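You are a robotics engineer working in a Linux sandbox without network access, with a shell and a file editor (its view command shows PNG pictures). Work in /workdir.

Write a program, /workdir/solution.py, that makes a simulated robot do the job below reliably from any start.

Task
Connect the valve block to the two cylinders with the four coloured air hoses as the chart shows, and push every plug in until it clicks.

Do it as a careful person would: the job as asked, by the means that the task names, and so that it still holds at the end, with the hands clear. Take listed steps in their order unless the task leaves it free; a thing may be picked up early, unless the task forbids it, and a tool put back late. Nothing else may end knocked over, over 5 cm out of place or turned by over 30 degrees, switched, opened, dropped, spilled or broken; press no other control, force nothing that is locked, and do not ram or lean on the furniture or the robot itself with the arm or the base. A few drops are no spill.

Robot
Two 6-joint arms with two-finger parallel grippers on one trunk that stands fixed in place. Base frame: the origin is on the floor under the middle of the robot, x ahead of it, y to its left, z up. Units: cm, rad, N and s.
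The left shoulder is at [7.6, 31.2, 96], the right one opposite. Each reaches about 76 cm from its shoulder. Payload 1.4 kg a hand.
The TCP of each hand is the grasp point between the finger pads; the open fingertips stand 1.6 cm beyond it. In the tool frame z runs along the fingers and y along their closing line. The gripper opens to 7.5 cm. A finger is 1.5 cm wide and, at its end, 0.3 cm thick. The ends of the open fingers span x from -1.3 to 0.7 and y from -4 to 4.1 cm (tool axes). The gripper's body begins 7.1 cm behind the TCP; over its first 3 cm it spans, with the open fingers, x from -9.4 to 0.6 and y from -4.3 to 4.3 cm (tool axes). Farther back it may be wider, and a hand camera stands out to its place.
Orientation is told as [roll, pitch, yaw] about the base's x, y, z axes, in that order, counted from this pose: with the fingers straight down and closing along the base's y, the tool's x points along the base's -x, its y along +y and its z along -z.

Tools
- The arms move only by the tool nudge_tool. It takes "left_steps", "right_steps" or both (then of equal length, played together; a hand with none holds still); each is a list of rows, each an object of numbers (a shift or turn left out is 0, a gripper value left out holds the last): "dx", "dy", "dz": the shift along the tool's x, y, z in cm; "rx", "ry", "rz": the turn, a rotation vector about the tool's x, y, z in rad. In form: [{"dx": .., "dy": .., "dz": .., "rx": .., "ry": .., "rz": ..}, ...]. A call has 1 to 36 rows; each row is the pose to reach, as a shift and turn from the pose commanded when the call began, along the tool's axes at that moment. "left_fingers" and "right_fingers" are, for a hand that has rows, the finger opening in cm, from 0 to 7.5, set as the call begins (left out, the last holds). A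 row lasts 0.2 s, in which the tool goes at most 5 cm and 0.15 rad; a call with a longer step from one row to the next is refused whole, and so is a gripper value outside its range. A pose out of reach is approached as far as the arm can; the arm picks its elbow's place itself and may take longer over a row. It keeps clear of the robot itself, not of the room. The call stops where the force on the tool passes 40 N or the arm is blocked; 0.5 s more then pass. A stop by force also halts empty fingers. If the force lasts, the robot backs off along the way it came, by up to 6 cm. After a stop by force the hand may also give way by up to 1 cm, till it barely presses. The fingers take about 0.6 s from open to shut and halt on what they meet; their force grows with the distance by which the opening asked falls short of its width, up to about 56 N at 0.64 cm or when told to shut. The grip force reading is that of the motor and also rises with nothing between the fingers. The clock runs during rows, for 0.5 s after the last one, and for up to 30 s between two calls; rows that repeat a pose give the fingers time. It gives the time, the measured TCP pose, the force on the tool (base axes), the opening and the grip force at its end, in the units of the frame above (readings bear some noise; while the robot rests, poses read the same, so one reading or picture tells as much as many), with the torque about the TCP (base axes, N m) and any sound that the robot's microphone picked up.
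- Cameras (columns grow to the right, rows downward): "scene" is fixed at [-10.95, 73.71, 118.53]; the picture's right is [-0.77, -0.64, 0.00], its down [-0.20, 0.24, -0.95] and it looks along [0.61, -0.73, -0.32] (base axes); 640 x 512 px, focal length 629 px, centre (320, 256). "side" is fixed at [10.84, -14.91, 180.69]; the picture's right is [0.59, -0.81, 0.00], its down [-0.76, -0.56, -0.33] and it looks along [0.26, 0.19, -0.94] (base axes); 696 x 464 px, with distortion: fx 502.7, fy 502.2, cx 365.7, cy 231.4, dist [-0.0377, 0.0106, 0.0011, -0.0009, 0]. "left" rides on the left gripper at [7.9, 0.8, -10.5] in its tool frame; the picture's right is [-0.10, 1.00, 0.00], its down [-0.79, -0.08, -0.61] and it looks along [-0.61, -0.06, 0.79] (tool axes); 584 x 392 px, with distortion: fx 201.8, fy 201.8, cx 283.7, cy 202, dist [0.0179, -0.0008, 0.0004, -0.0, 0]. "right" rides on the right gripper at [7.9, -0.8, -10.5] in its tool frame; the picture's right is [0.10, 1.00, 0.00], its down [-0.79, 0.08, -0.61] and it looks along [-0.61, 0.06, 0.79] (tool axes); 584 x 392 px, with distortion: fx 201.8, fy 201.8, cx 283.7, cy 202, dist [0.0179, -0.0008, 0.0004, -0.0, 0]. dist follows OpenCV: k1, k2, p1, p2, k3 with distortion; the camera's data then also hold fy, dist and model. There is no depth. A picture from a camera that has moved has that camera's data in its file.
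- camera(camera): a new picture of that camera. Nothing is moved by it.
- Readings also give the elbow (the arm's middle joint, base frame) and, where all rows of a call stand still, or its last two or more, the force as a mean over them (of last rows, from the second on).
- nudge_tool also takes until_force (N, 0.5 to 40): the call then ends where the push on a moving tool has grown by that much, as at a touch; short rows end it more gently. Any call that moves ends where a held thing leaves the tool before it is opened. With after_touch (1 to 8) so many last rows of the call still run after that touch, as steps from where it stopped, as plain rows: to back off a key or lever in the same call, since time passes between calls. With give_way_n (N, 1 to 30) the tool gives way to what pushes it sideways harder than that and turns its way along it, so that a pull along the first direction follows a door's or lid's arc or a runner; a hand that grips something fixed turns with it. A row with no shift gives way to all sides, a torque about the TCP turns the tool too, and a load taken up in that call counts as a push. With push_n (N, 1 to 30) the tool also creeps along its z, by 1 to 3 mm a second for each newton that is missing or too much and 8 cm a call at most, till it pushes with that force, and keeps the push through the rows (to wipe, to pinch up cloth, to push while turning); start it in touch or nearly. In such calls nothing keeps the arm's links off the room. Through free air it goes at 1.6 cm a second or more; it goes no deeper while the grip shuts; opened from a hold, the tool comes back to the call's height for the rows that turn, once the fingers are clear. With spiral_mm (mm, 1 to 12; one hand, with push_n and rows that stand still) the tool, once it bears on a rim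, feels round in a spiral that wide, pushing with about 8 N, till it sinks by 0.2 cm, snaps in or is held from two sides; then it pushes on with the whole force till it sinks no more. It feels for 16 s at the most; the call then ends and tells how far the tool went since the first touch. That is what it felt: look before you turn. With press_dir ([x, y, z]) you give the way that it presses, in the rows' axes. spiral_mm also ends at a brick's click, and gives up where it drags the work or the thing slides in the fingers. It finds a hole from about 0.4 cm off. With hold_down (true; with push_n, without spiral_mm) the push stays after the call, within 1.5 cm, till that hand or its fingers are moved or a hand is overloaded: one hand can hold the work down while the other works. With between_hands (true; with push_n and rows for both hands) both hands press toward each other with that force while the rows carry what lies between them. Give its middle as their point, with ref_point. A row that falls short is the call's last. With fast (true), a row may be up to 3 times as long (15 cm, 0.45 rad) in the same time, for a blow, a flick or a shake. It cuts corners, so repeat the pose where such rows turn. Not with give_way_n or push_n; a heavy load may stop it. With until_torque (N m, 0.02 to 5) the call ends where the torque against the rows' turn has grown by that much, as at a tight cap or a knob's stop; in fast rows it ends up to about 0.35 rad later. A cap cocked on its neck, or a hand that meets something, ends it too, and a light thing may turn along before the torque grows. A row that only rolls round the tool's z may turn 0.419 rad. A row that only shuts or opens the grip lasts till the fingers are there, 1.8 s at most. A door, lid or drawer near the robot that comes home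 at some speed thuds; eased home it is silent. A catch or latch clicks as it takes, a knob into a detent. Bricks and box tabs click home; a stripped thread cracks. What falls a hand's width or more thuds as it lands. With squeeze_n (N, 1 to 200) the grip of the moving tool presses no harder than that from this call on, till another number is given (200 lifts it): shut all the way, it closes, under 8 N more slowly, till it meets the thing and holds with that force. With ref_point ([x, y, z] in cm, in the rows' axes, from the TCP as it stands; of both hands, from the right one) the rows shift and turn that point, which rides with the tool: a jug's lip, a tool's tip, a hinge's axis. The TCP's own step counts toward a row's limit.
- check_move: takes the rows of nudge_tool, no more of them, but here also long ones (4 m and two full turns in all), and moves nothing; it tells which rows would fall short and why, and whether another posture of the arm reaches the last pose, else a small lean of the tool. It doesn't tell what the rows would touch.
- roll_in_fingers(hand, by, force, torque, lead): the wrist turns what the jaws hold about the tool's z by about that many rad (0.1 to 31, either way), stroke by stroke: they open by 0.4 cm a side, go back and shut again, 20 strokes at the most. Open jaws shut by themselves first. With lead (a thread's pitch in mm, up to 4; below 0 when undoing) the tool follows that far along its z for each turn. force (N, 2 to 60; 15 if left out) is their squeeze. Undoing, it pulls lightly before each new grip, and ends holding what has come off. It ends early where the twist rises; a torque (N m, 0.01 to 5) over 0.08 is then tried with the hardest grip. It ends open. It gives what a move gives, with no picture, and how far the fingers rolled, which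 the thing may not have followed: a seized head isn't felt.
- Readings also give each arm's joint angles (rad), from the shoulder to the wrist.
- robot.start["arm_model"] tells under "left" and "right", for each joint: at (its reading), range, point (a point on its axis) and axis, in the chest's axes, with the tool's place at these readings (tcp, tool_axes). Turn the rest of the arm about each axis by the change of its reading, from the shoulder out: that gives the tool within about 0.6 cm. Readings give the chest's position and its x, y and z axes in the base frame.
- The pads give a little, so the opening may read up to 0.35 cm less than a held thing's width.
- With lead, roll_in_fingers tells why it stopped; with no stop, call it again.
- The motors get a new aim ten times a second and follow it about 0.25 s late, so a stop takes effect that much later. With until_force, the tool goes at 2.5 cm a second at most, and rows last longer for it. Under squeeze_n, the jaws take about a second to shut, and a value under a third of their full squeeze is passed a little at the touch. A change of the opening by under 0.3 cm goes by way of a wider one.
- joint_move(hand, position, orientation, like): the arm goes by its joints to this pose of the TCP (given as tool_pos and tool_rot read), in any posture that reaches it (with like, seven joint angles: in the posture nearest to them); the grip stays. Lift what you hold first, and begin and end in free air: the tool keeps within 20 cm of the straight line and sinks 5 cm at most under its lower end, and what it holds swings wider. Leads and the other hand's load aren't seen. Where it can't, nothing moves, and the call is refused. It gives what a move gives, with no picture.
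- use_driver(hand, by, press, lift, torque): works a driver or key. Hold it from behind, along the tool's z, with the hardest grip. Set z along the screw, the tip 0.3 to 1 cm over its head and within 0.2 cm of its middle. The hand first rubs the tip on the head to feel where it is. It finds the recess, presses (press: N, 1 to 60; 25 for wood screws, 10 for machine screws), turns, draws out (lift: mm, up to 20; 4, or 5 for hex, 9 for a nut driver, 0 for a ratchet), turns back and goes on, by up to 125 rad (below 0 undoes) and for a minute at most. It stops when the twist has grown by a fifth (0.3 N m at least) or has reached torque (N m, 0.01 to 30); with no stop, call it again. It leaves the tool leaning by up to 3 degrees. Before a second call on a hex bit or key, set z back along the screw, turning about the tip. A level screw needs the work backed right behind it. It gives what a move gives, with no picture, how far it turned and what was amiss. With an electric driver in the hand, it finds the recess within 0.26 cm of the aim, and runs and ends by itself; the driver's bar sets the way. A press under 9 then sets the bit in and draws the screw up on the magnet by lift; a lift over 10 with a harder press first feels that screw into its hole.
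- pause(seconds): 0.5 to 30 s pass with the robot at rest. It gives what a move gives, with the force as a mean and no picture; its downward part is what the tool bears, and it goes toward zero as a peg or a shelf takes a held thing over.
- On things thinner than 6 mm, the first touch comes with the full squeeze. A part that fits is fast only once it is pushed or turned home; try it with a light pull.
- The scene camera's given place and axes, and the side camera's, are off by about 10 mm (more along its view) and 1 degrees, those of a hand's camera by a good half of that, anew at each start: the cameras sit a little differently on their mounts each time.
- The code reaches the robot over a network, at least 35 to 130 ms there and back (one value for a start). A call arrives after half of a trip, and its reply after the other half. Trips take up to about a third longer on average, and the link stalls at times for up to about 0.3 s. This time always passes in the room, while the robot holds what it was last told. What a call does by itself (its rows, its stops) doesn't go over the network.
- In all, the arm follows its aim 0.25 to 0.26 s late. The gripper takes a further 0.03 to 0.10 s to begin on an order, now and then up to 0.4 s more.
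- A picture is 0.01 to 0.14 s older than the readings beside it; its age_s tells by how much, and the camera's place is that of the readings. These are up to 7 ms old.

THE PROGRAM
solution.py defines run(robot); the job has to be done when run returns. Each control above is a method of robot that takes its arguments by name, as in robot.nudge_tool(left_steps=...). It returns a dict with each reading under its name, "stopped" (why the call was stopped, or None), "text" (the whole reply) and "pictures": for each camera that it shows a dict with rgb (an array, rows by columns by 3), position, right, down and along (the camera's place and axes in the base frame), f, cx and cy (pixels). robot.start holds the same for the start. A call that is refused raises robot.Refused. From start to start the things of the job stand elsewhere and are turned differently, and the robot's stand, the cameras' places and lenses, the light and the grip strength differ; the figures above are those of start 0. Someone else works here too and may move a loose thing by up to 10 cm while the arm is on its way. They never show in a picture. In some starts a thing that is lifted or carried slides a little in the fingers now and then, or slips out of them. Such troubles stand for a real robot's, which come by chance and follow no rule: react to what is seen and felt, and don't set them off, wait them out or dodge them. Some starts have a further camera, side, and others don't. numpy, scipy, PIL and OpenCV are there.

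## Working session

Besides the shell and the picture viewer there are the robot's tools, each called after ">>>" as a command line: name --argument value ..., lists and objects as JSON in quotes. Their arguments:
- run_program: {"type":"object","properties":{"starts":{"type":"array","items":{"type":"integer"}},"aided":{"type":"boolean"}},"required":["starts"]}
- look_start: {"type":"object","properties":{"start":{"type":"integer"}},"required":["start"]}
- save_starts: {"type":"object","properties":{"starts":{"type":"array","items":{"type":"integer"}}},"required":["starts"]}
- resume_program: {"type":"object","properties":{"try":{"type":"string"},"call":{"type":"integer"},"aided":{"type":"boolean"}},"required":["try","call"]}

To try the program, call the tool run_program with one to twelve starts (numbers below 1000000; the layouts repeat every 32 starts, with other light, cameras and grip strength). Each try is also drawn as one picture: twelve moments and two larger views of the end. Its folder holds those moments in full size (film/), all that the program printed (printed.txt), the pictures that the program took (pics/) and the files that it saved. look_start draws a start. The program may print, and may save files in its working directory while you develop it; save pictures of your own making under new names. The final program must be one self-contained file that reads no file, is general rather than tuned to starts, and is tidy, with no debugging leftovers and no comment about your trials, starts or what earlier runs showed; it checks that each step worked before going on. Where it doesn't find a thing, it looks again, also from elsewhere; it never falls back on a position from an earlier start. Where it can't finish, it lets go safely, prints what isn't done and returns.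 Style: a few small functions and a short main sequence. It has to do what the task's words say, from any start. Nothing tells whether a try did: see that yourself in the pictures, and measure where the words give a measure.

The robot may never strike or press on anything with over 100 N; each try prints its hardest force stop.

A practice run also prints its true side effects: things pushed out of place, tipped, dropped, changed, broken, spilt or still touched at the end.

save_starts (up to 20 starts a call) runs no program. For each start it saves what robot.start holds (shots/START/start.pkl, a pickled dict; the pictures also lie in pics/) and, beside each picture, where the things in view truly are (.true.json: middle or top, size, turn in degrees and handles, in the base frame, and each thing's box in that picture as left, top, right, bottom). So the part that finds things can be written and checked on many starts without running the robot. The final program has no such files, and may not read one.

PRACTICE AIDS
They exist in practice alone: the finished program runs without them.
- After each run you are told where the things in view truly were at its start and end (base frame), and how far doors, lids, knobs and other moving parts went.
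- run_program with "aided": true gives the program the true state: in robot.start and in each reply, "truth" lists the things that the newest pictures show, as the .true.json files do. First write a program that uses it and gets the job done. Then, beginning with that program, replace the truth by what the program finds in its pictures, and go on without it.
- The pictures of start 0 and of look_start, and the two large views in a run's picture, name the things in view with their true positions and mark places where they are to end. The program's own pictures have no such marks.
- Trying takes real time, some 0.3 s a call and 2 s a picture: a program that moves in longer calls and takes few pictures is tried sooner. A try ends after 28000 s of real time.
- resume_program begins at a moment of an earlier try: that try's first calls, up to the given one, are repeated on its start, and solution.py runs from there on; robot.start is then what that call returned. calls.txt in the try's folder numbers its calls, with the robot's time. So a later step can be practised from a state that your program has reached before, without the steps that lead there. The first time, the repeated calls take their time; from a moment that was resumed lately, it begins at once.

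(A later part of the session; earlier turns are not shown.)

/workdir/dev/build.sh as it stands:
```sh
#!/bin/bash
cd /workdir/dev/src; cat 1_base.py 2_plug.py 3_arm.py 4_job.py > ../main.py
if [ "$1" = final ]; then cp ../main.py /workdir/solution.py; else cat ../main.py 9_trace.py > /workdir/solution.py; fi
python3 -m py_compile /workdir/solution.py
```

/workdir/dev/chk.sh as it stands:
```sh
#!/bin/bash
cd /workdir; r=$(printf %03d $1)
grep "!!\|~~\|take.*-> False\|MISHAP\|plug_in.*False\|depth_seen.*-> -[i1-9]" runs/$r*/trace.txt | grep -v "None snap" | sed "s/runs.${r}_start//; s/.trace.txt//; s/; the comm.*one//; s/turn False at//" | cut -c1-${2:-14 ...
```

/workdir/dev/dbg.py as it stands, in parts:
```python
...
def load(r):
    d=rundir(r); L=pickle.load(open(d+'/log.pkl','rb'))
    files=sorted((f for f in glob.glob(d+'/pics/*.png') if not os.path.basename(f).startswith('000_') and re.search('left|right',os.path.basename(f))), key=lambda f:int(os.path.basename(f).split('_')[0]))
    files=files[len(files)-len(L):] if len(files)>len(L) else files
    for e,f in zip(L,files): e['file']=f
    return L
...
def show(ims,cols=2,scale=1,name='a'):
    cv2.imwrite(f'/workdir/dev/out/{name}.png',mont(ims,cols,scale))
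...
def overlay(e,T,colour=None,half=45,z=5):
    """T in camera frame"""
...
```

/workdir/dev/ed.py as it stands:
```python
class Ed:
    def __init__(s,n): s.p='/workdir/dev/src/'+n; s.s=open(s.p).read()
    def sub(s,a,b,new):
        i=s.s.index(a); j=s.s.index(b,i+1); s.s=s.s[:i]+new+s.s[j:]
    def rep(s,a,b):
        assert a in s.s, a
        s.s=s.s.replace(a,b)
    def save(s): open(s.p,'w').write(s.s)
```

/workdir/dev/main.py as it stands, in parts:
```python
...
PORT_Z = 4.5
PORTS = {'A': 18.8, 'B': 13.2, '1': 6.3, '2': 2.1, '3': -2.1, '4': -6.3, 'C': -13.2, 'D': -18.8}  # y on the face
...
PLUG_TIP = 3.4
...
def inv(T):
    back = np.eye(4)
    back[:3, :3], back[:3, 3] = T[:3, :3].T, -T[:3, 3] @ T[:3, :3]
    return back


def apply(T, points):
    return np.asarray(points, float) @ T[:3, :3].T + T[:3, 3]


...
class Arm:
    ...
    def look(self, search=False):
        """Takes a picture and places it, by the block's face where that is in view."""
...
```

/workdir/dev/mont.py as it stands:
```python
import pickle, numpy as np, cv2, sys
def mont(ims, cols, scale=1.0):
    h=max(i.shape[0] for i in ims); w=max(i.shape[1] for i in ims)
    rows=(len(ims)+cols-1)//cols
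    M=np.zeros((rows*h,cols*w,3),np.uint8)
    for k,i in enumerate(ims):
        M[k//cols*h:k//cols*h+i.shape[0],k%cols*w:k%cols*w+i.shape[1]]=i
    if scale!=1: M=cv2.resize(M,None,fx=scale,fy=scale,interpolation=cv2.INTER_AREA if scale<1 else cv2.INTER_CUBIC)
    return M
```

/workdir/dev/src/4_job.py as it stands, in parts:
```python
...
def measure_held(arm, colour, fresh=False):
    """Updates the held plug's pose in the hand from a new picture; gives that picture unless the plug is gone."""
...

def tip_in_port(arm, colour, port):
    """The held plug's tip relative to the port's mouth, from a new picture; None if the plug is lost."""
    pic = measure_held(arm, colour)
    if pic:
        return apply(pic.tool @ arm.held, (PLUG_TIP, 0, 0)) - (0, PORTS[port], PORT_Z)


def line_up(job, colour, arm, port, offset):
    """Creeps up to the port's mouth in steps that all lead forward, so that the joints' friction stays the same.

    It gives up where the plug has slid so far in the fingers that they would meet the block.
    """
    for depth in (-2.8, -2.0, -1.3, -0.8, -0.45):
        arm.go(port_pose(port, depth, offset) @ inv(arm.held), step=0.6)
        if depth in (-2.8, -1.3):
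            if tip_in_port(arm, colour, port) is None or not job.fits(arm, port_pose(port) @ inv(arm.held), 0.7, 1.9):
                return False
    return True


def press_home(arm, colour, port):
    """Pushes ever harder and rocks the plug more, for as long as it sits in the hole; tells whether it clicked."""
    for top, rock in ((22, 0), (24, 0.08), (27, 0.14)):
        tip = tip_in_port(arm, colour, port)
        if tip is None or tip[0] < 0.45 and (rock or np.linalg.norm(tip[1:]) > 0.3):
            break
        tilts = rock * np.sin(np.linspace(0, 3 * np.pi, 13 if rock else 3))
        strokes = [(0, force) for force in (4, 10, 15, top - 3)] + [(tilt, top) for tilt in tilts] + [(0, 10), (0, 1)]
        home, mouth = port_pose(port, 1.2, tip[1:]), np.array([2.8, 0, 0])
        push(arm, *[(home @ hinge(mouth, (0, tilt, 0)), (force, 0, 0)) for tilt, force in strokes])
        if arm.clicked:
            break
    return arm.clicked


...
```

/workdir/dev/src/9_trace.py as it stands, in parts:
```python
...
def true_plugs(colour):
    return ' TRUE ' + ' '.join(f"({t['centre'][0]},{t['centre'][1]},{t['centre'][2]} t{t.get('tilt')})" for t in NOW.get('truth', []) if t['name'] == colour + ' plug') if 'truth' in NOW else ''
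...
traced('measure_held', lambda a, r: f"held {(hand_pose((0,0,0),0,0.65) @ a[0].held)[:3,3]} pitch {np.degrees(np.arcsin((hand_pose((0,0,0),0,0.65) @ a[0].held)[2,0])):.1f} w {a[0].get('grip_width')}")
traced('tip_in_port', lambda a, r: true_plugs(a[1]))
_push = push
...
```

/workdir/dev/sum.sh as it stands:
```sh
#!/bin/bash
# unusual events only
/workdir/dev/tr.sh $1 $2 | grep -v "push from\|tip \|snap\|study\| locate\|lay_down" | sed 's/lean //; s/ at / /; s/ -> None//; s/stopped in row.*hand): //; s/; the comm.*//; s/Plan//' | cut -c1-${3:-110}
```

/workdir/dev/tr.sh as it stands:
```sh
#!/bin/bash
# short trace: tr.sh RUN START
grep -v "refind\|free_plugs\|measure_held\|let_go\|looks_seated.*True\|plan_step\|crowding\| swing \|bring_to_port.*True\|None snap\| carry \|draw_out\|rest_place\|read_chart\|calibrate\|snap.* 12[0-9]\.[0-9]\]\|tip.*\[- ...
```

>>> run_program --starts '[128,129,130,132,133,135,137,138,139,140,141,142]'

```text
start 128: the program ran to its end; ended at 605 s after 385 calls; force stops 0; side effects: none; picture: runs/038_start128/film.png
truly, at the start (base frame, cm): red air hose middle [50.4, -31.4, 74.4]; red plug middle [63.1, -32.9, 74.9], turned -5.0 degrees; red plug middle [59.5, -38.0, 74.9], turned -41.0 degrees; yellow air hose middle [34.7, 27.3, 74.4]; yellow plug middle [47.0, 27.3, 74.9], turned 42.0 degrees; yellow plug middle [45.3, 21.3, 74.9], turned -10.0 degrees; blue air hose middle [44.1, -23.3, 74.4]; blue plug middle [56.4, -22.7, 74.9], turned -14.0 degrees; blue plug middle [55.1, -28.8, 74.9], turned -48.0 degrees; green air hose middle [52.7, 30.5, 74.4]; green plug middle [62.1, 35.4, 74.9], turned 57.0 degrees; green plug middle [65.4, 30.2, 74.9], turned 13.0 degrees
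truly, at the end (base frame, cm): red air hose middle [35.7, 10.0, 77.1]; red plug middle [46.9, 16.2, 78.5], turned -91.0 degrees; red plug middle [46.9, 9.3, 78.5], turned -41.0 degrees; yellow air hose middle [36.3, -5.4, 76.4]; yellow plug middle [46.9, 5.1, 78.5], turned -40.0 degrees; yellow plug middle [46.9, -15.8, 78.5], turned 86.0 degrees; blue air hose middle [36.3, 11.2, 76.5]; blue plug middle [46.9, 21.8, 78.5], turned -89.0 degrees; blue plug middle [46.9, 0.9, 78.5], turned -90.0 degrees; green air hose middle [36.3, -3.1, 76.9]; green plug middle [46.9, -3.3, 78.5], turned 26.0 degrees; green plug middle [46.9, -10.2, 78.5], turned 93.0 degrees
All eight plugs clicked home.
real 1068 cpu 64

start 129: the program ran to its end; ended at 476 s after 288 calls; force stops 0; side effects: none; picture: runs/038_start129/film.png
truly, at the start (base frame, cm): red air hose middle [43.2, -38.6, 74.4]; red plug middle [55.3, -40.3, 74.9], turned -22.0 degrees; red plug middle [53.0, -46.0, 74.9], turned -22.0 degrees; yellow air hose middle [36.2, 22.4, 74.4]; yellow plug middle [45.4, 30.6, 74.9], turned 27.0 degrees; yellow plug middle [48.2, 25.0, 74.9], turned 30.0 degrees; blue air hose middle [34.2, -27.9, 74.4]; blue plug middle [44.6, -21.3, 74.9], turned 17.0 degrees; blue plug middle [46.4, -27.2, 74.9], turned 20.0 degrees; green air hose middle [49.0, 42.6, 74.4]; green plug middle [61.1, 40.4, 74.9], turned -25.0 degrees; green plug middle [58.4, 34.8, 74.9], turned -24.0 degrees
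truly, at the end (base frame, cm): red air hose middle [35.2, 7.8, 76.7]; red plug middle [46.9, 11.2, 78.5], turned -92.0 degrees; red plug middle [46.9, 4.3, 78.5], turned -60.0 degrees; yellow air hose middle [36.3, -10.4, 76.4]; yellow plug middle [46.9, 0.1, 78.5], turned -50.0 degrees; yellow plug middle [46.9, -20.8, 78.5], turned 43.0 degrees; blue air hose middle [36.2, 6.3, 76.7]; blue plug middle [46.9, 16.8, 78.5], turned -82.0 degrees; blue plug middle [46.9, -4.1, 78.5], turned 67.0 degrees; green air hose middle [35.2, -11.7, 76.5]; green plug middle [46.9, -8.3, 78.5], turned -19.0 degrees; green plug middle [46.9, -15.2, 78.5], turned 98.0 degrees
All eight plugs clicked home.
real 860 cpu 54

start 130: the program ran to its end; ended at 618 s after 376 calls; force stops 0; side effects: none; picture: runs/038_start130/film.png
truly, at the start (base frame, cm): red air hose middle [47.3, -43.6, 74.4]; red plug middle [58.6, -38.9, 74.9], turned 8.0 degrees; red plug middle [59.5, -45.1, 74.9], turned 8.0 degrees; yellow air hose middle [55.4, 20.6, 78.3]; yellow plug middle [64.1, 27.3, 74.9], turned 17.0 degrees; yellow plug middle [66.4, 21.5, 74.9], turned -36.0 degrees; blue air hose middle [34.9, -37.2, 74.4]; blue plug middle [43.5, -28.4, 74.9], turned 30.0 degrees; blue plug middle [46.7, -33.7, 74.9], turned 33.0 degrees; green air hose middle [36.6, 30.9, 74.4]; green plug middle [48.8, 32.6, 74.9], turned -7.0 degrees; green plug middle [48.1, 26.4, 74.9], turned -5.0 degrees
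truly, at the end (base frame, cm): red air hose middle [35.2, 7.7, 76.7]; red plug middle [46.9, 11.2, 78.5], turned -99.0 degrees; red plug middle [46.9, 4.3, 78.5], turned 59.0 degrees; yellow air hose middle [36.1, -10.5, 77.3]; yellow plug middle [46.9, 0.1, 78.5], turned -77.0 degrees; yellow plug middle [46.9, -20.7, 78.5], turned 86.0 degrees; blue air hose middle [36.2, 6.1, 76.7]; blue plug middle [46.9, 16.8, 78.5], turned -87.0 degrees; blue plug middle [46.9, -4.1, 78.5], turned 83.0 degrees; green air hose middle [35.0, -11.4, 77.8]; green plug middle [46.9, -8.3, 78.5], turned -68.0 degrees; green plug middle [46.9, -15.2, 78.5], turned 127.0 degrees
All eight plugs clicked home.
real 1094 cpu 67

start 132: the program ran to its end; ended at 473 s after 274 calls; force stops 0; side effects: none; picture: runs/038_start132/film.png
truly, at the start (base frame, cm): red air hose middle [56.4, -38.9, 74.4]; red plug middle [64.4, -29.6, 74.9], turned 35.0 degrees; red plug middle [67.9, -34.7, 74.9], turned 35.0 degrees; yellow air hose middle [47.1, 27.3, 74.4]; yellow plug middle [58.1, 32.5, 74.9], turned 11.0 degrees; yellow plug middle [59.3, 26.4, 74.9], turned 11.0 degrees; blue air hose middle [35.9, -26.2, 74.4]; blue plug middle [46.9, -20.6, 74.9], turned 11.0 degrees; blue plug middle [48.2, -26.7, 74.9], turned 15.0 degrees; green air hose middle [34.3, 39.4, 74.4]; green plug middle [45.9, 43.2, 74.9], turned 3.0 degrees; green plug middle [46.3, 37.0, 74.9], turned 5.0 degrees
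truly, at the end (base frame, cm): red air hose middle [35.2, 12.8, 76.7]; red plug middle [46.9, 16.2, 78.5], turned -118.0 degrees; red plug middle [46.9, 9.3, 78.5], turned 61.0 degrees; yellow air hose middle [36.3, -5.2, 76.4]; yellow plug middle [46.9, 5.1, 78.5], turned 39.0 degrees; yellow plug middle [46.9, -15.8, 78.5], turned 68.0 degrees; blue air hose middle [36.2, 11.3, 76.7]; blue plug middle [46.9, 21.8, 78.5], turned 78.0 degrees; blue plug middle [46.9, 0.9, 78.5], turned 71.0 degrees; green air hose middle [35.2, -6.8, 76.5]; green plug middle [46.9, -3.3, 78.5], turned -51.0 degrees; green plug middle [46.9, -10.2, 78.5], turned 132.0 degrees
All eight plugs clicked home.
real 858 cpu 58

start 133: the program ran to its end; ended at 521 s after 312 calls; force stops 0; side effects: none; picture: runs/038_start133/film.png
truly, at the start (base frame, cm): red air hose middle [49.6, -32.5, 74.4]; red plug middle [61.8, -33.6, 74.9], turned -19.0 degrees; red plug middle [59.8, -39.4, 74.9], turned -19.0 degrees; yellow air hose middle [37.8, 26.0, 74.4]; yellow plug middle [48.1, 32.7, 74.9], turned 19.0 degrees; yellow plug middle [50.0, 26.8, 74.9], turned 21.0 degrees; blue air hose middle [33.2, -18.6, 74.4]; blue plug middle [45.4, -20.2, 74.9], turned -23.0 degrees; blue plug middle [43.1, -25.9, 74.9], turned -20.0 degrees; green air hose middle [52.6, 50.2, 74.4]; green plug middle [64.2, 46.1, 74.9], turned -34.0 degrees; green plug middle [60.8, 41.0, 74.9], turned -33.0 degrees
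truly, at the end (base frame, cm): red air hose middle [35.2, 12.7, 76.8]; red plug middle [46.9, 16.2, 78.5], turned 169.0 degrees; red plug middle [46.9, 9.3, 78.5], turned 72.0 degrees; yellow air hose middle [36.3, -5.4, 76.4]; yellow plug middle [46.9, 5.1, 78.5], turned -26.0 degrees; yellow plug middle [46.9, -15.8, 78.5], turned 45.0 degrees; blue air hose middle [36.2, 11.3, 76.7]; blue plug middle [46.9, 21.8, 78.5], turned -29.0 degrees; blue plug middle [46.9, 0.9, 78.5], turned 73.0 degrees; green air hose middle [35.2, -6.8, 76.5]; green plug middle [46.9, -3.3, 78.5], turned -62.0 degrees; green plug middle [46.9, -10.2, 78.5], turned 113.0 degrees
All eight plugs clicked home.
real 986 cpu 60

start 135: the program ran to its end; ended at 470 s after 274 calls; force stops 0; side effects: none; picture: runs/038_start135/film.png
truly, at the start (base frame, cm): red air hose middle [39.1, -47.3, 74.4]; red plug middle [50.3, -42.3, 74.9], turned 10.0 degrees; red plug middle [51.3, -48.4, 74.9], turned 10.0 degrees; yellow air hose middle [33.9, 29.3, 74.4]; yellow plug middle [46.1, 30.1, 74.9], turned -12.0 degrees; yellow plug middle [45.0, 24.0, 74.9], turned 169.0 degrees; blue air hose middle [33.7, -25.9, 74.4]; blue plug middle [45.9, -25.3, 74.9], turned -13.0 degrees; blue plug middle [44.7, -31.3, 74.9], turned -9.0 degrees; green air hose middle [48.5, 24.6, 74.4]; green plug middle [58.3, 32.0, 74.9], turned 21.0 degrees; green plug middle [60.7, 26.3, 74.9], turned 24.0 degrees
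truly, at the end (base frame, cm): red air hose middle [35.2, 7.7, 76.8]; red plug middle [46.9, 11.2, 78.5], turned -121.0 degrees; red plug middle [46.9, 4.3, 78.5], turned 84.0 degrees; yellow air hose middle [36.3, -10.3, 76.4]; yellow plug middle [46.9, 0.1, 78.5], turned -20.0 degrees; yellow plug middle [46.9, -20.8, 78.5], turned 41.0 degrees; blue air hose middle [36.2, 6.3, 76.8]; blue plug middle [46.9, 16.8, 78.5], turned -88.0 degrees; blue plug middle [46.9, -4.1, 78.5], turned 47.0 degrees; green air hose middle [35.2, -11.7, 76.4]; green plug middle [46.9, -8.3, 78.5], turned 32.0 degrees; green plug middle [46.9, -15.2, 78.5], turned 24.0 degrees
All eight plugs clicked home.
real 846 cpu 56

start 137: the program ran to its end; ended at 449 s after 274 calls; force stops 0; side effects: none; picture: runs/038_start137/film.png
truly, at the start (base frame, cm): red air hose middle [57.3, -33.9, 74.4]; red plug middle [69.6, -34.0, 74.9], turned -15.0 degrees; red plug middle [67.9, -40.0, 74.9], turned -15.0 degrees; yellow air hose middle [49.3, 31.2, 74.4]; yellow plug middle [61.3, 28.4, 74.9], turned -28.0 degrees; yellow plug middle [58.4, 22.9, 74.9], turned -25.0 degrees; blue air hose middle [32.9, -26.6, 74.4]; blue plug middle [45.1, -27.8, 74.9], turned -21.0 degrees; blue plug middle [43.0, -33.6, 74.9], turned -18.0 degrees; green air hose middle [35.1, 40.7, 74.4]; green plug middle [47.2, 38.5, 74.9], turned -25.0 degrees; green plug middle [44.6, 32.9, 74.9], turned -31.0 degrees
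truly, at the end (base frame, cm): red air hose middle [35.2, 7.7, 76.8]; red plug middle [46.9, 11.2, 78.5], turned -133.0 degrees; red plug middle [46.9, 4.3, 78.5], turned 17.0 degrees; yellow air hose middle [36.3, -10.3, 76.3]; yellow plug middle [46.9, 0.1, 78.5], turned -52.0 degrees; yellow plug middle [46.9, -20.8, 78.5], turned 9.0 degrees; blue air hose middle [36.2, 6.4, 76.8]; blue plug middle [46.9, 16.8, 78.5], turned 82.0 degrees; blue plug middle [46.9, -4.1, 78.5], turned 38.0 degrees; green air hose middle [35.2, -11.8, 76.5]; green plug middle [46.9, -8.3, 78.5], turned -61.0 degrees; green plug middle [46.9, -15.2, 78.5], turned -38.0 degrees
All eight plugs clicked home.
real 818 cpu 56

start 138: the program ran to its end; ended at 454 s after 276 calls; force stops 0; side effects: none; picture: runs/038_start138/film.png
truly, at the start (base frame, cm): red air hose middle [42.2, -37.1, 74.4]; red plug middle [54.2, -39.8, 74.9], turned -27.0 degrees; red plug middle [51.3, -45.3, 74.9], turned -27.0 degrees; yellow air hose middle [31.7, 22.8, 74.4]; yellow plug middle [43.2, 27.1, 74.9], turned 8.0 degrees; yellow plug middle [43.9, 20.9, 74.9], turned 7.0 degrees; blue air hose middle [42.3, -27.4, 74.4]; blue plug middle [54.5, -27.7, 74.9], turned -17.0 degrees; blue plug middle [52.9, -33.7, 74.9], turned -14.0 degrees; green air hose middle [38.5, 42.1, 74.4]; green plug middle [50.2, 38.5, 74.9], turned -32.0 degrees; green plug middle [47.0, 33.2, 74.9], turned -30.0 degrees
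truly, at the end (base frame, cm): red air hose middle [35.2, 7.8, 76.7]; red plug middle [46.9, 11.2, 78.5], turned 144.0 degrees; red plug middle [46.9, 4.3, 78.5], turned 40.0 degrees; yellow air hose middle [36.3, -10.3, 76.3]; yellow plug middle [46.9, 0.1, 78.5], turned 50.0 degrees; yellow plug middle [46.9, -20.8, 78.5], turned 73.0 degrees; blue air hose middle [36.2, 6.3, 76.7]; blue plug middle [46.9, 16.8, 78.5], turned 81.0 degrees; blue plug middle [46.9, -4.1, 78.5], turned -51.0 degrees; green air hose middle [35.2, -11.8, 76.5]; green plug middle [46.9, -8.3, 78.5], turned -47.0 degrees; green plug middle [46.9, -15.2, 78.5], turned -28.0 degrees
All eight plugs clicked home.
real 840 cpu 56

start 139: the program ran to its end; ended at 476 s after 296 calls; force stops 0; side effects: none; picture: runs/038_start139/film.png
truly, at the start (base frame, cm): red air hose middle [52.4, -30.6, 74.4]; red plug middle [63.1, -24.4, 74.9], turned 16.0 degrees; red plug middle [64.7, -30.4, 74.9], turned 16.0 degrees; yellow air hose middle [33.9, 33.0, 74.4]; yellow plug middle [44.5, 39.1, 74.9], turned 16.0 degrees; yellow plug middle [46.1, 33.2, 74.9], turned 18.0 degrees; blue air hose middle [41.4, -17.0, 74.4]; blue plug middle [53.6, -16.3, 74.9], turned -12.0 degrees; blue plug middle [52.4, -22.3, 74.9], turned -9.0 degrees; green air hose middle [57.8, 44.4, 74.4]; green plug middle [70.0, 42.4, 74.9], turned -24.0 degrees; green plug middle [67.5, 36.7, 74.9], turned -23.0 degrees
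truly, at the end (base frame, cm): red air hose middle [35.2, 17.7, 76.7]; red plug middle [46.9, 21.2, 78.5], turned 17.0 degrees; red plug middle [46.9, 14.3, 78.5], turned 47.0 degrees; yellow air hose middle [36.3, -0.3, 76.4]; yellow plug middle [46.9, 10.1, 78.5], turned 13.0 degrees; yellow plug middle [46.9, -10.8, 78.5], turned 83.0 degrees; blue air hose middle [36.3, 16.3, 76.7]; blue plug middle [46.9, 26.8, 78.5], turned -61.0 degrees; blue plug middle [46.9, 5.9, 78.5], turned 68.0 degrees; green air hose middle [35.2, -1.8, 76.5]; green plug middle [46.9, 1.7, 78.5], turned -86.0 degrees; green plug middle [46.9, -5.2, 78.5], turned -58.0 degrees
All eight plugs clicked home.
real 934 cpu 61

start 140: the program ran to its end; ended at 502 s after 299 calls; force stops 0; side effects: none; picture: runs/038_start140/film.png
truly, at the start (base frame, cm): red air hose middle [41.3, -50.4, 74.4]; red plug middle [50.6, -42.3, 74.9], turned 27.0 degrees; red plug middle [53.4, -47.8, 74.9], turned 27.0 degrees; yellow air hose middle [42.6, 18.2, 74.4]; yellow plug middle [53.9, 23.0, 74.9], turned 8.0 degrees; yellow plug middle [54.8, 16.9, 74.9], turned 11.0 degrees; blue air hose middle [55.7, -33.8, 74.7]; blue plug middle [67.0, -30.5, 74.9], turned -168.0 degrees; blue plug middle [67.7, -36.6, 74.9], turned 1.0 degrees; green air hose middle [36.8, 37.9, 74.4]; green plug middle [49.0, 38.4, 74.9], turned -12.0 degrees; green plug middle [47.7, 32.4, 74.9], turned -11.0 degrees
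truly, at the end (base frame, cm): red air hose middle [35.2, 2.8, 76.7]; red plug middle [46.9, 6.2, 78.5], turned -132.0 degrees; red plug middle [46.9, -0.7, 78.5], turned 97.0 degrees; yellow air hose middle [36.3, -15.4, 76.4]; yellow plug middle [46.9, -4.9, 78.5], turned -44.0 degrees; yellow plug middle [46.9, -25.8, 78.5], turned 69.0 degrees; blue air hose middle [36.3, 2.1, 76.9]; blue plug middle [46.9, 11.8, 78.5], turned -88.0 degrees; blue plug middle [46.9, -9.1, 78.5], turned 40.0 degrees; green air hose middle [35.2, -16.8, 76.5]; green plug middle [46.9, -13.3, 78.5], turned -34.0 degrees; green plug middle [46.9, -20.2, 78.5], turned 145.0 degrees
All eight plugs clicked home.
real 943 cpu 57

start 141: the program ran to its end; ended at 476 s after 274 calls; force stops 0; side effects: none; picture: runs/038_start141/film.png
truly, at the start (base frame, cm): red air hose middle [52.7, -45.9, 74.4]; red plug middle [63.9, -41.0, 74.9], turned 10.0 degrees; red plug middle [64.9, -47.1, 74.9], turned 10.0 degrees; yellow air hose middle [44.3, 23.5, 74.4]; yellow plug middle [56.2, 26.4, 74.9], turned -1.0 degrees; yellow plug middle [56.2, 20.2, 74.9], turned 2.0 degrees; blue air hose middle [43.9, -31.8, 74.4]; blue plug middle [54.6, -25.8, 74.9], turned 14.0 degrees; blue plug middle [56.2, -31.8, 74.9], turned 17.0 degrees; green air hose middle [39.6, 41.6, 74.4]; green plug middle [51.8, 43.0, 74.9], turned -9.0 degrees; green plug middle [51.0, 36.9, 74.9], turned -7.0 degrees
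truly, at the end (base frame, cm): red air hose middle [35.2, 7.7, 76.8]; red plug middle [46.9, 11.2, 78.5], turned -80.0 degrees; red plug middle [46.9, 4.3, 78.5], turned 97.0 degrees; yellow air hose middle [36.3, -10.4, 76.4]; yellow plug middle [46.9, 0.1, 78.5], turned 6.0 degrees; yellow plug middle [46.9, -20.8, 78.5], turned 82.0 degrees; blue air hose middle [36.2, 6.3, 76.8]; blue plug middle [46.9, 16.8, 78.5], turned -72.0 degrees; blue plug middle [46.9, -4.1, 78.5], turned 85.0 degrees; green air hose middle [35.2, -11.7, 76.5]; green plug middle [46.9, -8.3, 78.5], turned 2.0 degrees; green plug middle [46.9, -15.2, 78.5], turned 33.0 degrees
All eight plugs clicked home.
real 852 cpu 54

start 142: the program ran to its end; ended at 474 s after 281 calls; force stops 0; side effects: none; picture: runs/038_start142/film.png
truly, at the start (base frame, cm): red air hose middle [37.7, -47.0, 74.4]; red plug middle [45.7, -37.7, 74.9], turned 41.0 degrees; red plug middle [49.2, -42.8, 74.9], turned 36.0 degrees; yellow air hose middle [44.9, 23.5, 74.4]; yellow plug middle [56.3, 28.1, 74.9], turned 7.0 degrees; yellow plug middle [57.1, 21.9, 74.9], turned 10.0 degrees; blue air hose middle [42.0, -33.6, 74.4]; blue plug middle [53.1, -28.2, 74.9], turned 10.0 degrees; blue plug middle [54.3, -34.3, 74.9], turned 22.0 degrees; green air hose middle [36.8, 37.5, 74.4]; green plug middle [49.0, 39.4, 74.9], turned -6.0 degrees; green plug middle [48.3, 33.2, 74.9], turned -5.0 degrees
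truly, at the end (base frame, cm): red air hose middle [35.2, 7.7, 76.7]; red plug middle [46.9, 11.2, 78.5], turned -153.0 degrees; red plug middle [46.9, 4.3, 78.5], turned 46.0 degrees; yellow air hose middle [36.3, -10.2, 76.4]; yellow plug middle [46.9, 0.1, 78.5], turned 61.0 degrees; yellow plug middle [46.8, -20.8, 78.5], turned 52.0 degrees; blue air hose middle [36.2, 6.3, 76.7]; blue plug middle [46.9, 16.8, 78.5], turned -74.0 degrees; blue plug middle [46.9, -4.1, 78.5], turned 64.0 degrees; green air hose middle [35.2, -11.8, 76.5]; green plug middle [46.9, -8.3, 78.5], turned -2.0 degrees; green plug middle [46.9, -15.2, 78.5], turned 98.0 degrees
All eight plugs clicked home.
real 898 cpu 61
```

```bash
cd /workdir; dev/chk.sh 38; dev/sum.sh 38 130 | head -14; dev/sum.sh 38 128 | head -24
```

```text
128:274   428  plug_in  red left B -> False 
130:225   371  plug_in  blue left A -> False 
137: 51    73    !! ['swing'] None thud
140:148   243  plug_in  blue left A -> False 
 48    69  take  yellow (L <15.3 29.0 0.96 y21 p-3> 0.45 -0.4,0.0 None) -> True 
 66    99  take  yellow (L <-10.6 19.4 1.17 y-38 p13> 0.30 -0.3,0.0 None) -> True 
 85   132  take  yellow (L <2.0 32.1 1.08 y35 p9> 0.30 -0.3,0.0 None) -> True 
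105   168  take  yellow (L <-10.0 34.1 1.05 y68 p6> 0.65 -0.5,0.0 2) -> True 
122   205  plug_in  yellow L 2 -> True 
137   226  take  yellow (R <-13.2 -10.6 0.89 y-56 p1> 0.65 -0.5,0.0 D) -> True 
175   289  plug_in  yellow R D -> True 
189   305  take  blue (R <-1.9 -32.0 0.87 y32 p0> 0.65 -0.5,0.0 3) -> True 
206   342  plug_in  blue R 3 -> True 
221   364  take  blue (L <-6.9 10.3 0.89 y33 p0> 0.65 -0.5,0.0 A) -> True 
225   371  plug_in  blue L A -> False 
241   391  take  blue (L <-5.9 11.2 0.98 y32 p1> 0.65 -0.5,0.0 A) -> True 
253   413  plug_in  blue L A -> True 
268   432  take  red (R <10.7 -43.0 0.90 y8 p-1> 0.65 -0.5,0.0 1) -> True 
 48    64  take  yellow (L <-3.4 18.5 0.97 y-15 p-4> 0.75 -0.5,0.0 None) -> True 
 68    97  take  yellow (L <-6.1 39.4 0.91 y9 p-0> 0.65 -0.5,0.0 2) -> True 
 85   134  plug_in  yellow L 2 -> True 
100   155  take  yellow (R <-5.7 -8.6 0.87 y-26 p-0> 0.65 -0.5,0.0 D) -> True 
112   177  plug_in  yellow R D -> True 
126   194  take  blue (R <6.5 -31.5 0.85 y-11 p-0> 0.65 -0.5,0.0 3) -> True 
143   232  plug_in  blue R 3 -> True 
158   253  take  blue (L <-4.0 5.7 0.96 y14 p0> 0.65 -0.5,0.0 A) -> True 
170   276  plug_in  blue L A -> True 
185   296  take  red (R <9.5 -39.7 0.92 y-30 p-2> 0.65 -0.5,0.0 1) -> True 
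202   333  plug_in  red R 1 -> True 
217   354  take  red (L <-4.7 15.5 0.93 y15 p-1> 0.65 -0.5,0.0 B) -> True 
274   428  plug_in  red L B -> False 
290   447  take  red (L <-3.3 11.9 0.89 y0 p0> 0.65 -0.5,0.0 B) -> True 
302   467  plug_in  red L B -> True 
315   482  take  green (L <13.4 32.0 0.89 y33 p0> 0.30 -0.3,0.0 None) -> True 
335   514  take  green (L <-3.9 31.1 0.88 y2 p0> 0.65 -0.5,0.0 4) -> True 
352   550  plug_in  green L 4 -> True 
367   571  take  green (R <-4.4 -14.2 0.88 y-7 p0> 0.65 -0.5,0.0 C) -> True 
379   592  plug_in  green R C -> True 
384   601  depth_seen pic118/7 red 1 -> 0.03 
384   601  depth_seen pic118/7 red B -> 0.05 
384   601  depth_seen pic118/7 yellow 2 -> -0.00 
384   601  depth_seen pic118/7 yellow D -> 0.00 
```

```bash
cd /workdir; awk '$1>=208 && $1<=302' runs/038_start128/trace.txt | grep "measure_held\|tip_in\|push from" | sed 's/measure_held left red//; s/tip_in_port left red B//' | cut -c1-110 | head -48; awk '$1>=40 && $1<=58' runs/038_start137/trace.txt | grep "locate\|take\|swing\|free_plugs" | cut -c1-140; cat > dev/q.py <<'E'
from dbg import *
L=load((38,128)); ims=[]
for e in [e for e in L if 'tip_in_port' in e['stack'] and 217<e['n']<302][1::3][:8]:
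    T=inv(inv(e['tool'])@e['pose'])@e['held']; ims+=overlay(e,T,None,45,3)
show(ims,4)
E
cd dev; python3 q.py
```

```text
217   354    True -> pic68/4 held [ 0.86 -0.06 -1.  ] pitch -0.7 w 1.89
221   360     -> pic69/12 held [ 0.2 -0.  -0.7] pitch -0.9 w 1.89
221   360    -> [-3.75  0.14  0.37] 
224   363     -> pic70/8 held [ 0.44 -0.04 -0.79] pitch -1.0 w 1.89
224   363    -> [-0.82 -0.17  0.25] 
227   369   push from [-0.45  0.08  0.4 ] F 5 -> False [-2.3  0.2  1.3]
228   369     -> pic71/8 held [-0.05  0.06 -0.57] pitch -1.0 w 1.89
228   369    -> [0.39 0.13 0.32] 
229   373   push from [0.35 0.14 0.29] F 0 -> False [ 0.9  0.2 -0.3]
230   373     -> pic72/12 held [ 0.54 -0.04 -0.82] pitch -1.2 w 1.89
230   373    -> [-2.67  0.18 -0.44] 
232   374     -> pic73/11 held [ 0.49 -0.03 -0.79] pitch -1.2 w 1.89
232   374    -> [-2.95  0.14  0.55] 
235   376     -> pic74/10 held [ 0.47 -0.03 -0.79] pitch -1.2 w 1.89
235   376    -> [-1.19 -0.17  0.54] 
238   382   push from [-0.3  -0.09  0.74] F 5 -> False [-1.5 -1.   1.6]
239   382     -> pic75/8 held [-0.06  0.07 -0.56] pitch -1.2 w 1.89
239   382    -> [0.3  0.15 0.31] 
240   386   push from [0.3  0.24 0.32] F 0 -> False [-2.7  1.6  0.3]
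241   386     -> pic76/11 held [ 0.42 -0.05 -0.82] pitch -1.2 w 1.89
241   386    -> [-3.28  0.12 -0.72] 
243   387     -> pic77/12 held [ 0.38 -0.03 -0.79] pitch -1.3 w 1.89
243   387    -> [-2.82  0.15 -0.14] 
246   389     -> pic78/8 held [ 0.34 -0.01 -0.74] pitch -1.3 w 1.89
246   389    -> [-1.22 -0.01  0.16] 
249   396   push from [-0.54  0.01 -0.15] F 5 -> False [-3.6 -0.4  0.6]
250   396     -> pic79/8 held [ 0.57 -0.05 -0.85] pitch -1.4 w 1.89
250   396    -> [ 0.01  0.11 -0.97] 
251   400   push from [ 0.05  0.19 -0.93] F 0 -> False [ 1.4 -1.   0. ]
252   400     -> pic80/11 held [ 0.55 -0.05 -0.82] pitch -1.5 w 1.89
252   400    -> [-3.39  0.27 -0.2 ] 
254   401     -> pic81/11 held [ 0.49 -0.04 -0.82] pitch -1.5 w 1.89
254   401    -> [-3.    0.21  0.12] 
257   403     -> pic82/10 held [ 0.48 -0.04 -0.81] pitch -1.5 w 1.89
257   403    -> [-1.52  0.33  0.22] 
260   410   push from [-0.56  0.04  0.3 ] F 5 -> False [-7.1  2.2  2.4]
261   410     -> pic83/8 held [ 0.48 -0.03 -0.84] pitch -1.5 w 1.89
261   410    -> [-0.08  0.31 -0.62] 
262   414   push from [-0.05  0.38 -0.65] F 0 -> False [ 1.7 -0.3 -0.6]
263   414     -> pic84/12 held [ 0.38 -0.04 -0.8 ] pitch -1.6 w 1.89
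263   414    -> [-3.62  0.13 -0.33] 
265   415     -> pic85/11 held [ 0.49  0.01 -0.94] pitch -1.5 w 1.89
265   415    -> [-2.81 -0.15  0.14] 
268   418     -> pic86/10 held [ 0.43 -0.03 -0.8 ] pitch -1.5 w 1.89
268   418    -> [-1.49 -0.06  0.36] 
271   424   push from [-0.45  0.04  0.4 ] F 5 -> False [-0.6 -1.1  0.4]
272   424     -> pic87/9 held [ 0.5  -0.04 -0.83] pitch -1.5 w 1.89
272   424    -> [-0.03 -0.2  -0.72] 
 49    66  take  yellow Plan(left <12.7 30.8 0.94 y-27 p-3> lean 0.65 turn False at -0.5,0.0 2) -> True 
 51    73    !! ['swing'] None thud
 54    83   swing left <-8.8 2.1 12.00 y180 p-37> -1.40 -> None 
 55    83   free_plugs  pic22/21 yellow -> [<-8.0 -10.9 1.21 y-28 p0>] 
```

View /workdir/dev/out/a.png

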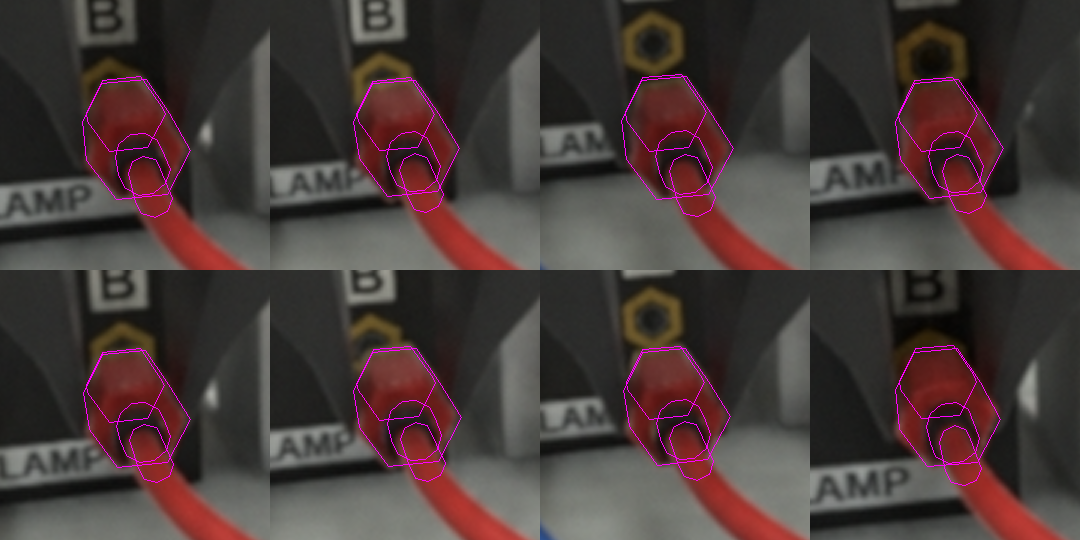

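```bash
cd /workdir/dev; cat > q.py <<'E'
import glob,re,numpy as np
np.set_printoptions(precision=2,suppress=True)
V=lambda s:np.array(list(map(float,s.split())))
n=0
for d in sorted(glob.glob('/workdir/runs/03[01378]_start*')):
    Ls=open(d+'/trace.txt').read().splitlines(); prev=None
    for i,l in enumerate(Ls):
        m=re.search(r'measure_held.*held \[(.*?)\]',l)
        if m:
            h=V(m[1]); t=re.search(r'tip_in_port \w+ (\w+) (\w) -> \[(.*?)\]',Ls[i+1])
            if 'F 5 -> False' in Ls[i-1] and t:
                tip=V(t[3]); old=tip+prev-h; n+=1
                ok=lambda p: not(p[0]<0.45 and np.linalg.norm(p[1:])>0.3)
                nxt=[x for x in Ls[i+2:i+5] if 'push from' in x][0]
                if ok(old)!=ok(tip) or np.linalg.norm(h-prev)>0.35: print(d[14:],t[1],t[2],'new',tip,ok(tip),'old',old,ok(old),re.search(r'F \d+ -> \w+',nxt)[0])
            prev=h
print(n)
E
python3 q.py
```

```text
030_start12 green C new [ 0.28 -0.    0.28] True old [0.86 0.05 0.09] True F 22 -> True
030_start14 green C new [ 0.31  0.02 -0.46] False old [ 0.94  0.   -0.43] True F 0 -> False
030_start14 green C new [ 0.3  -0.16  0.08] True old [ 0.72 -0.15  0.01] True F 22 -> False
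030_start14 green C new [0.28 0.04 0.08] True old [0.64 0.06 0.02] True F 22 -> False
030_start14 green C new [ 0.17 -0.11 -0.03] True old [ 0.53 -0.09 -0.12] True F 22 -> False
030_start15 green C new [-0.09  0.12  0.42] False old [0.71 0.16 0.22] True F 0 -> False
030_start15 green C new [0.45 0.41 0.99] True old [1.42 0.47 0.58] True F 0 -> False
030_start15 green C new [2.07 0.19 0.9 ] True old [1.57 0.2  1.07] True F 22 -> False
030_start15 green C new [ 2.01 -0.21  0.83] True old [ 1.48 -0.23  1.02] True F 22 -> False
030_start15 green C new [0.55 0.32 0.71] True old [1.44 0.34 0.43] True F 22 -> False
030_start15 green C new [-0.04 -0.29  0.47] False old [ 0.79 -0.28  0.23] True F 0 -> False
030_start2 blue A new [-0.19 -0.05  0.23] True old [ 0.75 -0.11 -0.09] True F 22 -> True
030_start28 yellow D new [ 0.58 -0.01  0.09] True old [ 0.98  0.07 -0.02] True F 22 -> True
030_start28 blue A new [ 0.67  0.02 -0.05] True old [0.34 0.04 0.1 ] True F 22 -> True
030_start28 green C new [0.73 0.02 0.1 ] True old [1.08 0.08 0.  ] True F 22 -> True
030_start5 blue A new [ 1.   -0.03 -0.03] True old [ 0.55 -0.03  0.11] True F 22 -> True
031_start1 green C new [ 0.6  -0.   -0.01] True old [ 0.93  0.03 -0.13] True F 22 -> True
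031_start13 blue A new [0.5  0.   0.13] True old [ 0.84 -0.05  0.03] True F 22 -> True
031_start13 red 1 new [0.45 0.45 0.16] True old [0.42 0.45 0.17] False F 0 -> False
031_start17 green C new [0.49 0.04 0.01] True old [ 1.01  0.13 -0.13] True F 22 -> True
031_start19 yellow D new [ 0.53 -0.03  0.09] True old [ 0.87  0.01 -0.01] True F 22 -> True
031_start8 blue A new [0.76 0.04 0.09] True old [0.42 0.02 0.21] True F 22 -> True
033_start35 yellow D new [ 0.54 -0.02  0.1 ] True old [ 0.93  0.03 -0.01] True F 22 -> True
033_start46 red 1 new [ 0.46  0.31 -0.08] True old [ 0.38  0.3  -0.06] False F 22 -> False
033_start48 green C new [ 0.56 -0.02  0.07] True old [ 0.93  0.02 -0.04] True F 22 -> True
033_start57 blue A new [0.34 0.04 0.14] True old [ 0.89 -0.01  0.01] True F 22 -> True
033_start57 green C new [0.27 0.04 0.17] True old [ 0.79  0.06 -0.01] True F 22 -> True
033_start58 green C new [ 0.5  -0.02  0.18] True old [0.98 0.03 0.08] True F 22 -> True
037_start102 red B new [ 0.37 -0.07  0.  ] True old [ 0.8  -0.13 -0.13] True F 22 -> True
037_start112 red B new [0.16 0.   0.15] True old [ 0.72 -0.04 -0.05] True F 22 -> True
037_start113 blue A new [ 1.05  0.02 -0.06] True old [0.58 0.04 0.12] True F 22 -> True
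037_start119 green 4 new [-0.56 -0.14 -0.33] False old [-0.14 -0.19 -0.45] False F 0 -> False
037_start121 red B new [0.28 0.01 0.19] True old [ 0.93 -0.06  0.05] True F 22 -> True
037_start121 green 4 new [ 0.22 -0.04  0.09] True old [ 0.66 -0.07 -0.02] True F 22 -> True
037_start122 green C new [0.24 0.01 0.16] True old [ 0.83  0.05 -0.01] True F 22 -> True
037_start125 yellow D new [ 0.65 -0.03  0.1 ] True old [ 0.99  0.03 -0.02] True F 22 -> True
037_start125 green C new [ 0.23  0.14 -0.15] True old [ 0.66  0.19 -0.27] True F 22 -> True
037_start127 red B new [0.22 0.   0.22] True old [ 0.86 -0.07 -0.06] True F 22 -> True
038_start128 blue 3 new [ 0.18 -0.07  0.03] True old [ 0.62 -0.03 -0.09] True F 22 -> True
038_start128 red B new [0.39 0.13 0.32] False old [0.88 0.03 0.1 ] True F 0 -> False
038_start128 red B new [0.3  0.15 0.31] False old [0.83 0.05 0.08] True F 0 -> False
038_start128 red B new [ 0.4  -0.06  0.18] True old [ 0.92 -0.1  -0.02] True F 22 -> True
038_start129 yellow D new [0.39 0.   0.08] True old [ 0.75  0.05 -0.01] True F 22 -> True
038_start129 green C new [0.62 0.01 0.14] True old [1.01 0.06 0.04] True F 22 -> True
038_start130 yellow D new [ 0.27 -0.06  0.1 ] True old [ 0.63 -0.01 -0.01] True F 22 -> False
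038_start130 yellow D new [-1.05 -0.07  0.08] True old [ 0.16  0.09 -0.34] False F 22 -> False
038_start130 blue A new [ 1.28 -0.03 -0.16] True old [ 0.85 -0.01 -0.01] True F 22 -> True
038_start133 green C new [ 0.66 -0.    0.17] True old [1.11 0.03 0.02] True F 22 -> True
038_start135 red B new [-0.09 -0.01  0.29] True old [ 0.96 -0.04 -0.11] True F 22 -> True
038_start138 red B new [ 0.47 -0.02  0.13] True old [ 0.81 -0.03 -0.02] True F 22 -> True
038_start140 green C new [0.82 0.01 0.14] True old [1.15 0.02 0.02] True F 22 -> True
038_start141 blue A new [0.36 0.02 0.15] True old [ 0.8  -0.04  0.02] True F 22 -> True
038_start141 red B new [ 0.64 -0.02  0.09] True old [ 1.03 -0.07 -0.01] True F 22 -> True
038_start142 red B new [ 0.51 -0.05  0.14] True old [ 0.89 -0.09  0.02] True F 22 -> True
038_start142 green C new [0.55 0.02 0.12] True old [ 0.95  0.04 -0.03] True F 22 -> True
517
```

```bash
cd /workdir/dev; cat > q.py <<'E'
from ed import Ed
e=Ed('4_job.py')
e.sub("def tip_in_port(","def line_up",'''def tip_in_port(arm, pic, port):
    """The held plug's tip relative to the port's mouth; None if there is no picture that shows the plug."""
    if pic:
        return apply(pic.tool @ arm.held, (PLUG_TIP, 0, 0)) - (0, PORTS[port], PORT_Z)


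''')
e.rep("            if tip_in_port(arm, colour, port) is None or not","            if not measure_held(arm, colour) or not")
e.rep('''    """Pushes ever harder and rocks the plug more, for as long as it sits in the hole; tells whether it clicked."""
''','''    """Pushes ever harder and rocks the plug more, for as long as it sits in the hole; tells whether it clicked.

    The plug shows poorly in the hand's shadow, so it is measured anew only after a push that may have shifted it.
    """
''')
e.rep('''        tip = tip_in_port(arm, colour, port)
        if tip is None or''','''        tip = tip_in_port(arm, measure_held(arm, colour) if rock else arm.look(), port)
        if tip is None or''')
e.rep("    tip = tip_in_port(arm, colour, port)\n    fast","    tip = tip_in_port(arm, measure_held(arm, colour), port)\n    fast")
e.save()
e=Ed('9_trace.py')
e.rep("true_plugs(a[1])","''")
e.save()
E
python3 q.py; ./build.sh; cp main.py keep/v9.py; grep -n "tip_in_port" main.py; awk 'length>120' main.py
```

```text
1210:def tip_in_port(arm, pic, port):
1235:        tip = tip_in_port(arm, measure_held(arm, colour) if rock else arm.look(), port)
1258:    tip = tip_in_port(arm, measure_held(arm, colour), port)
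```

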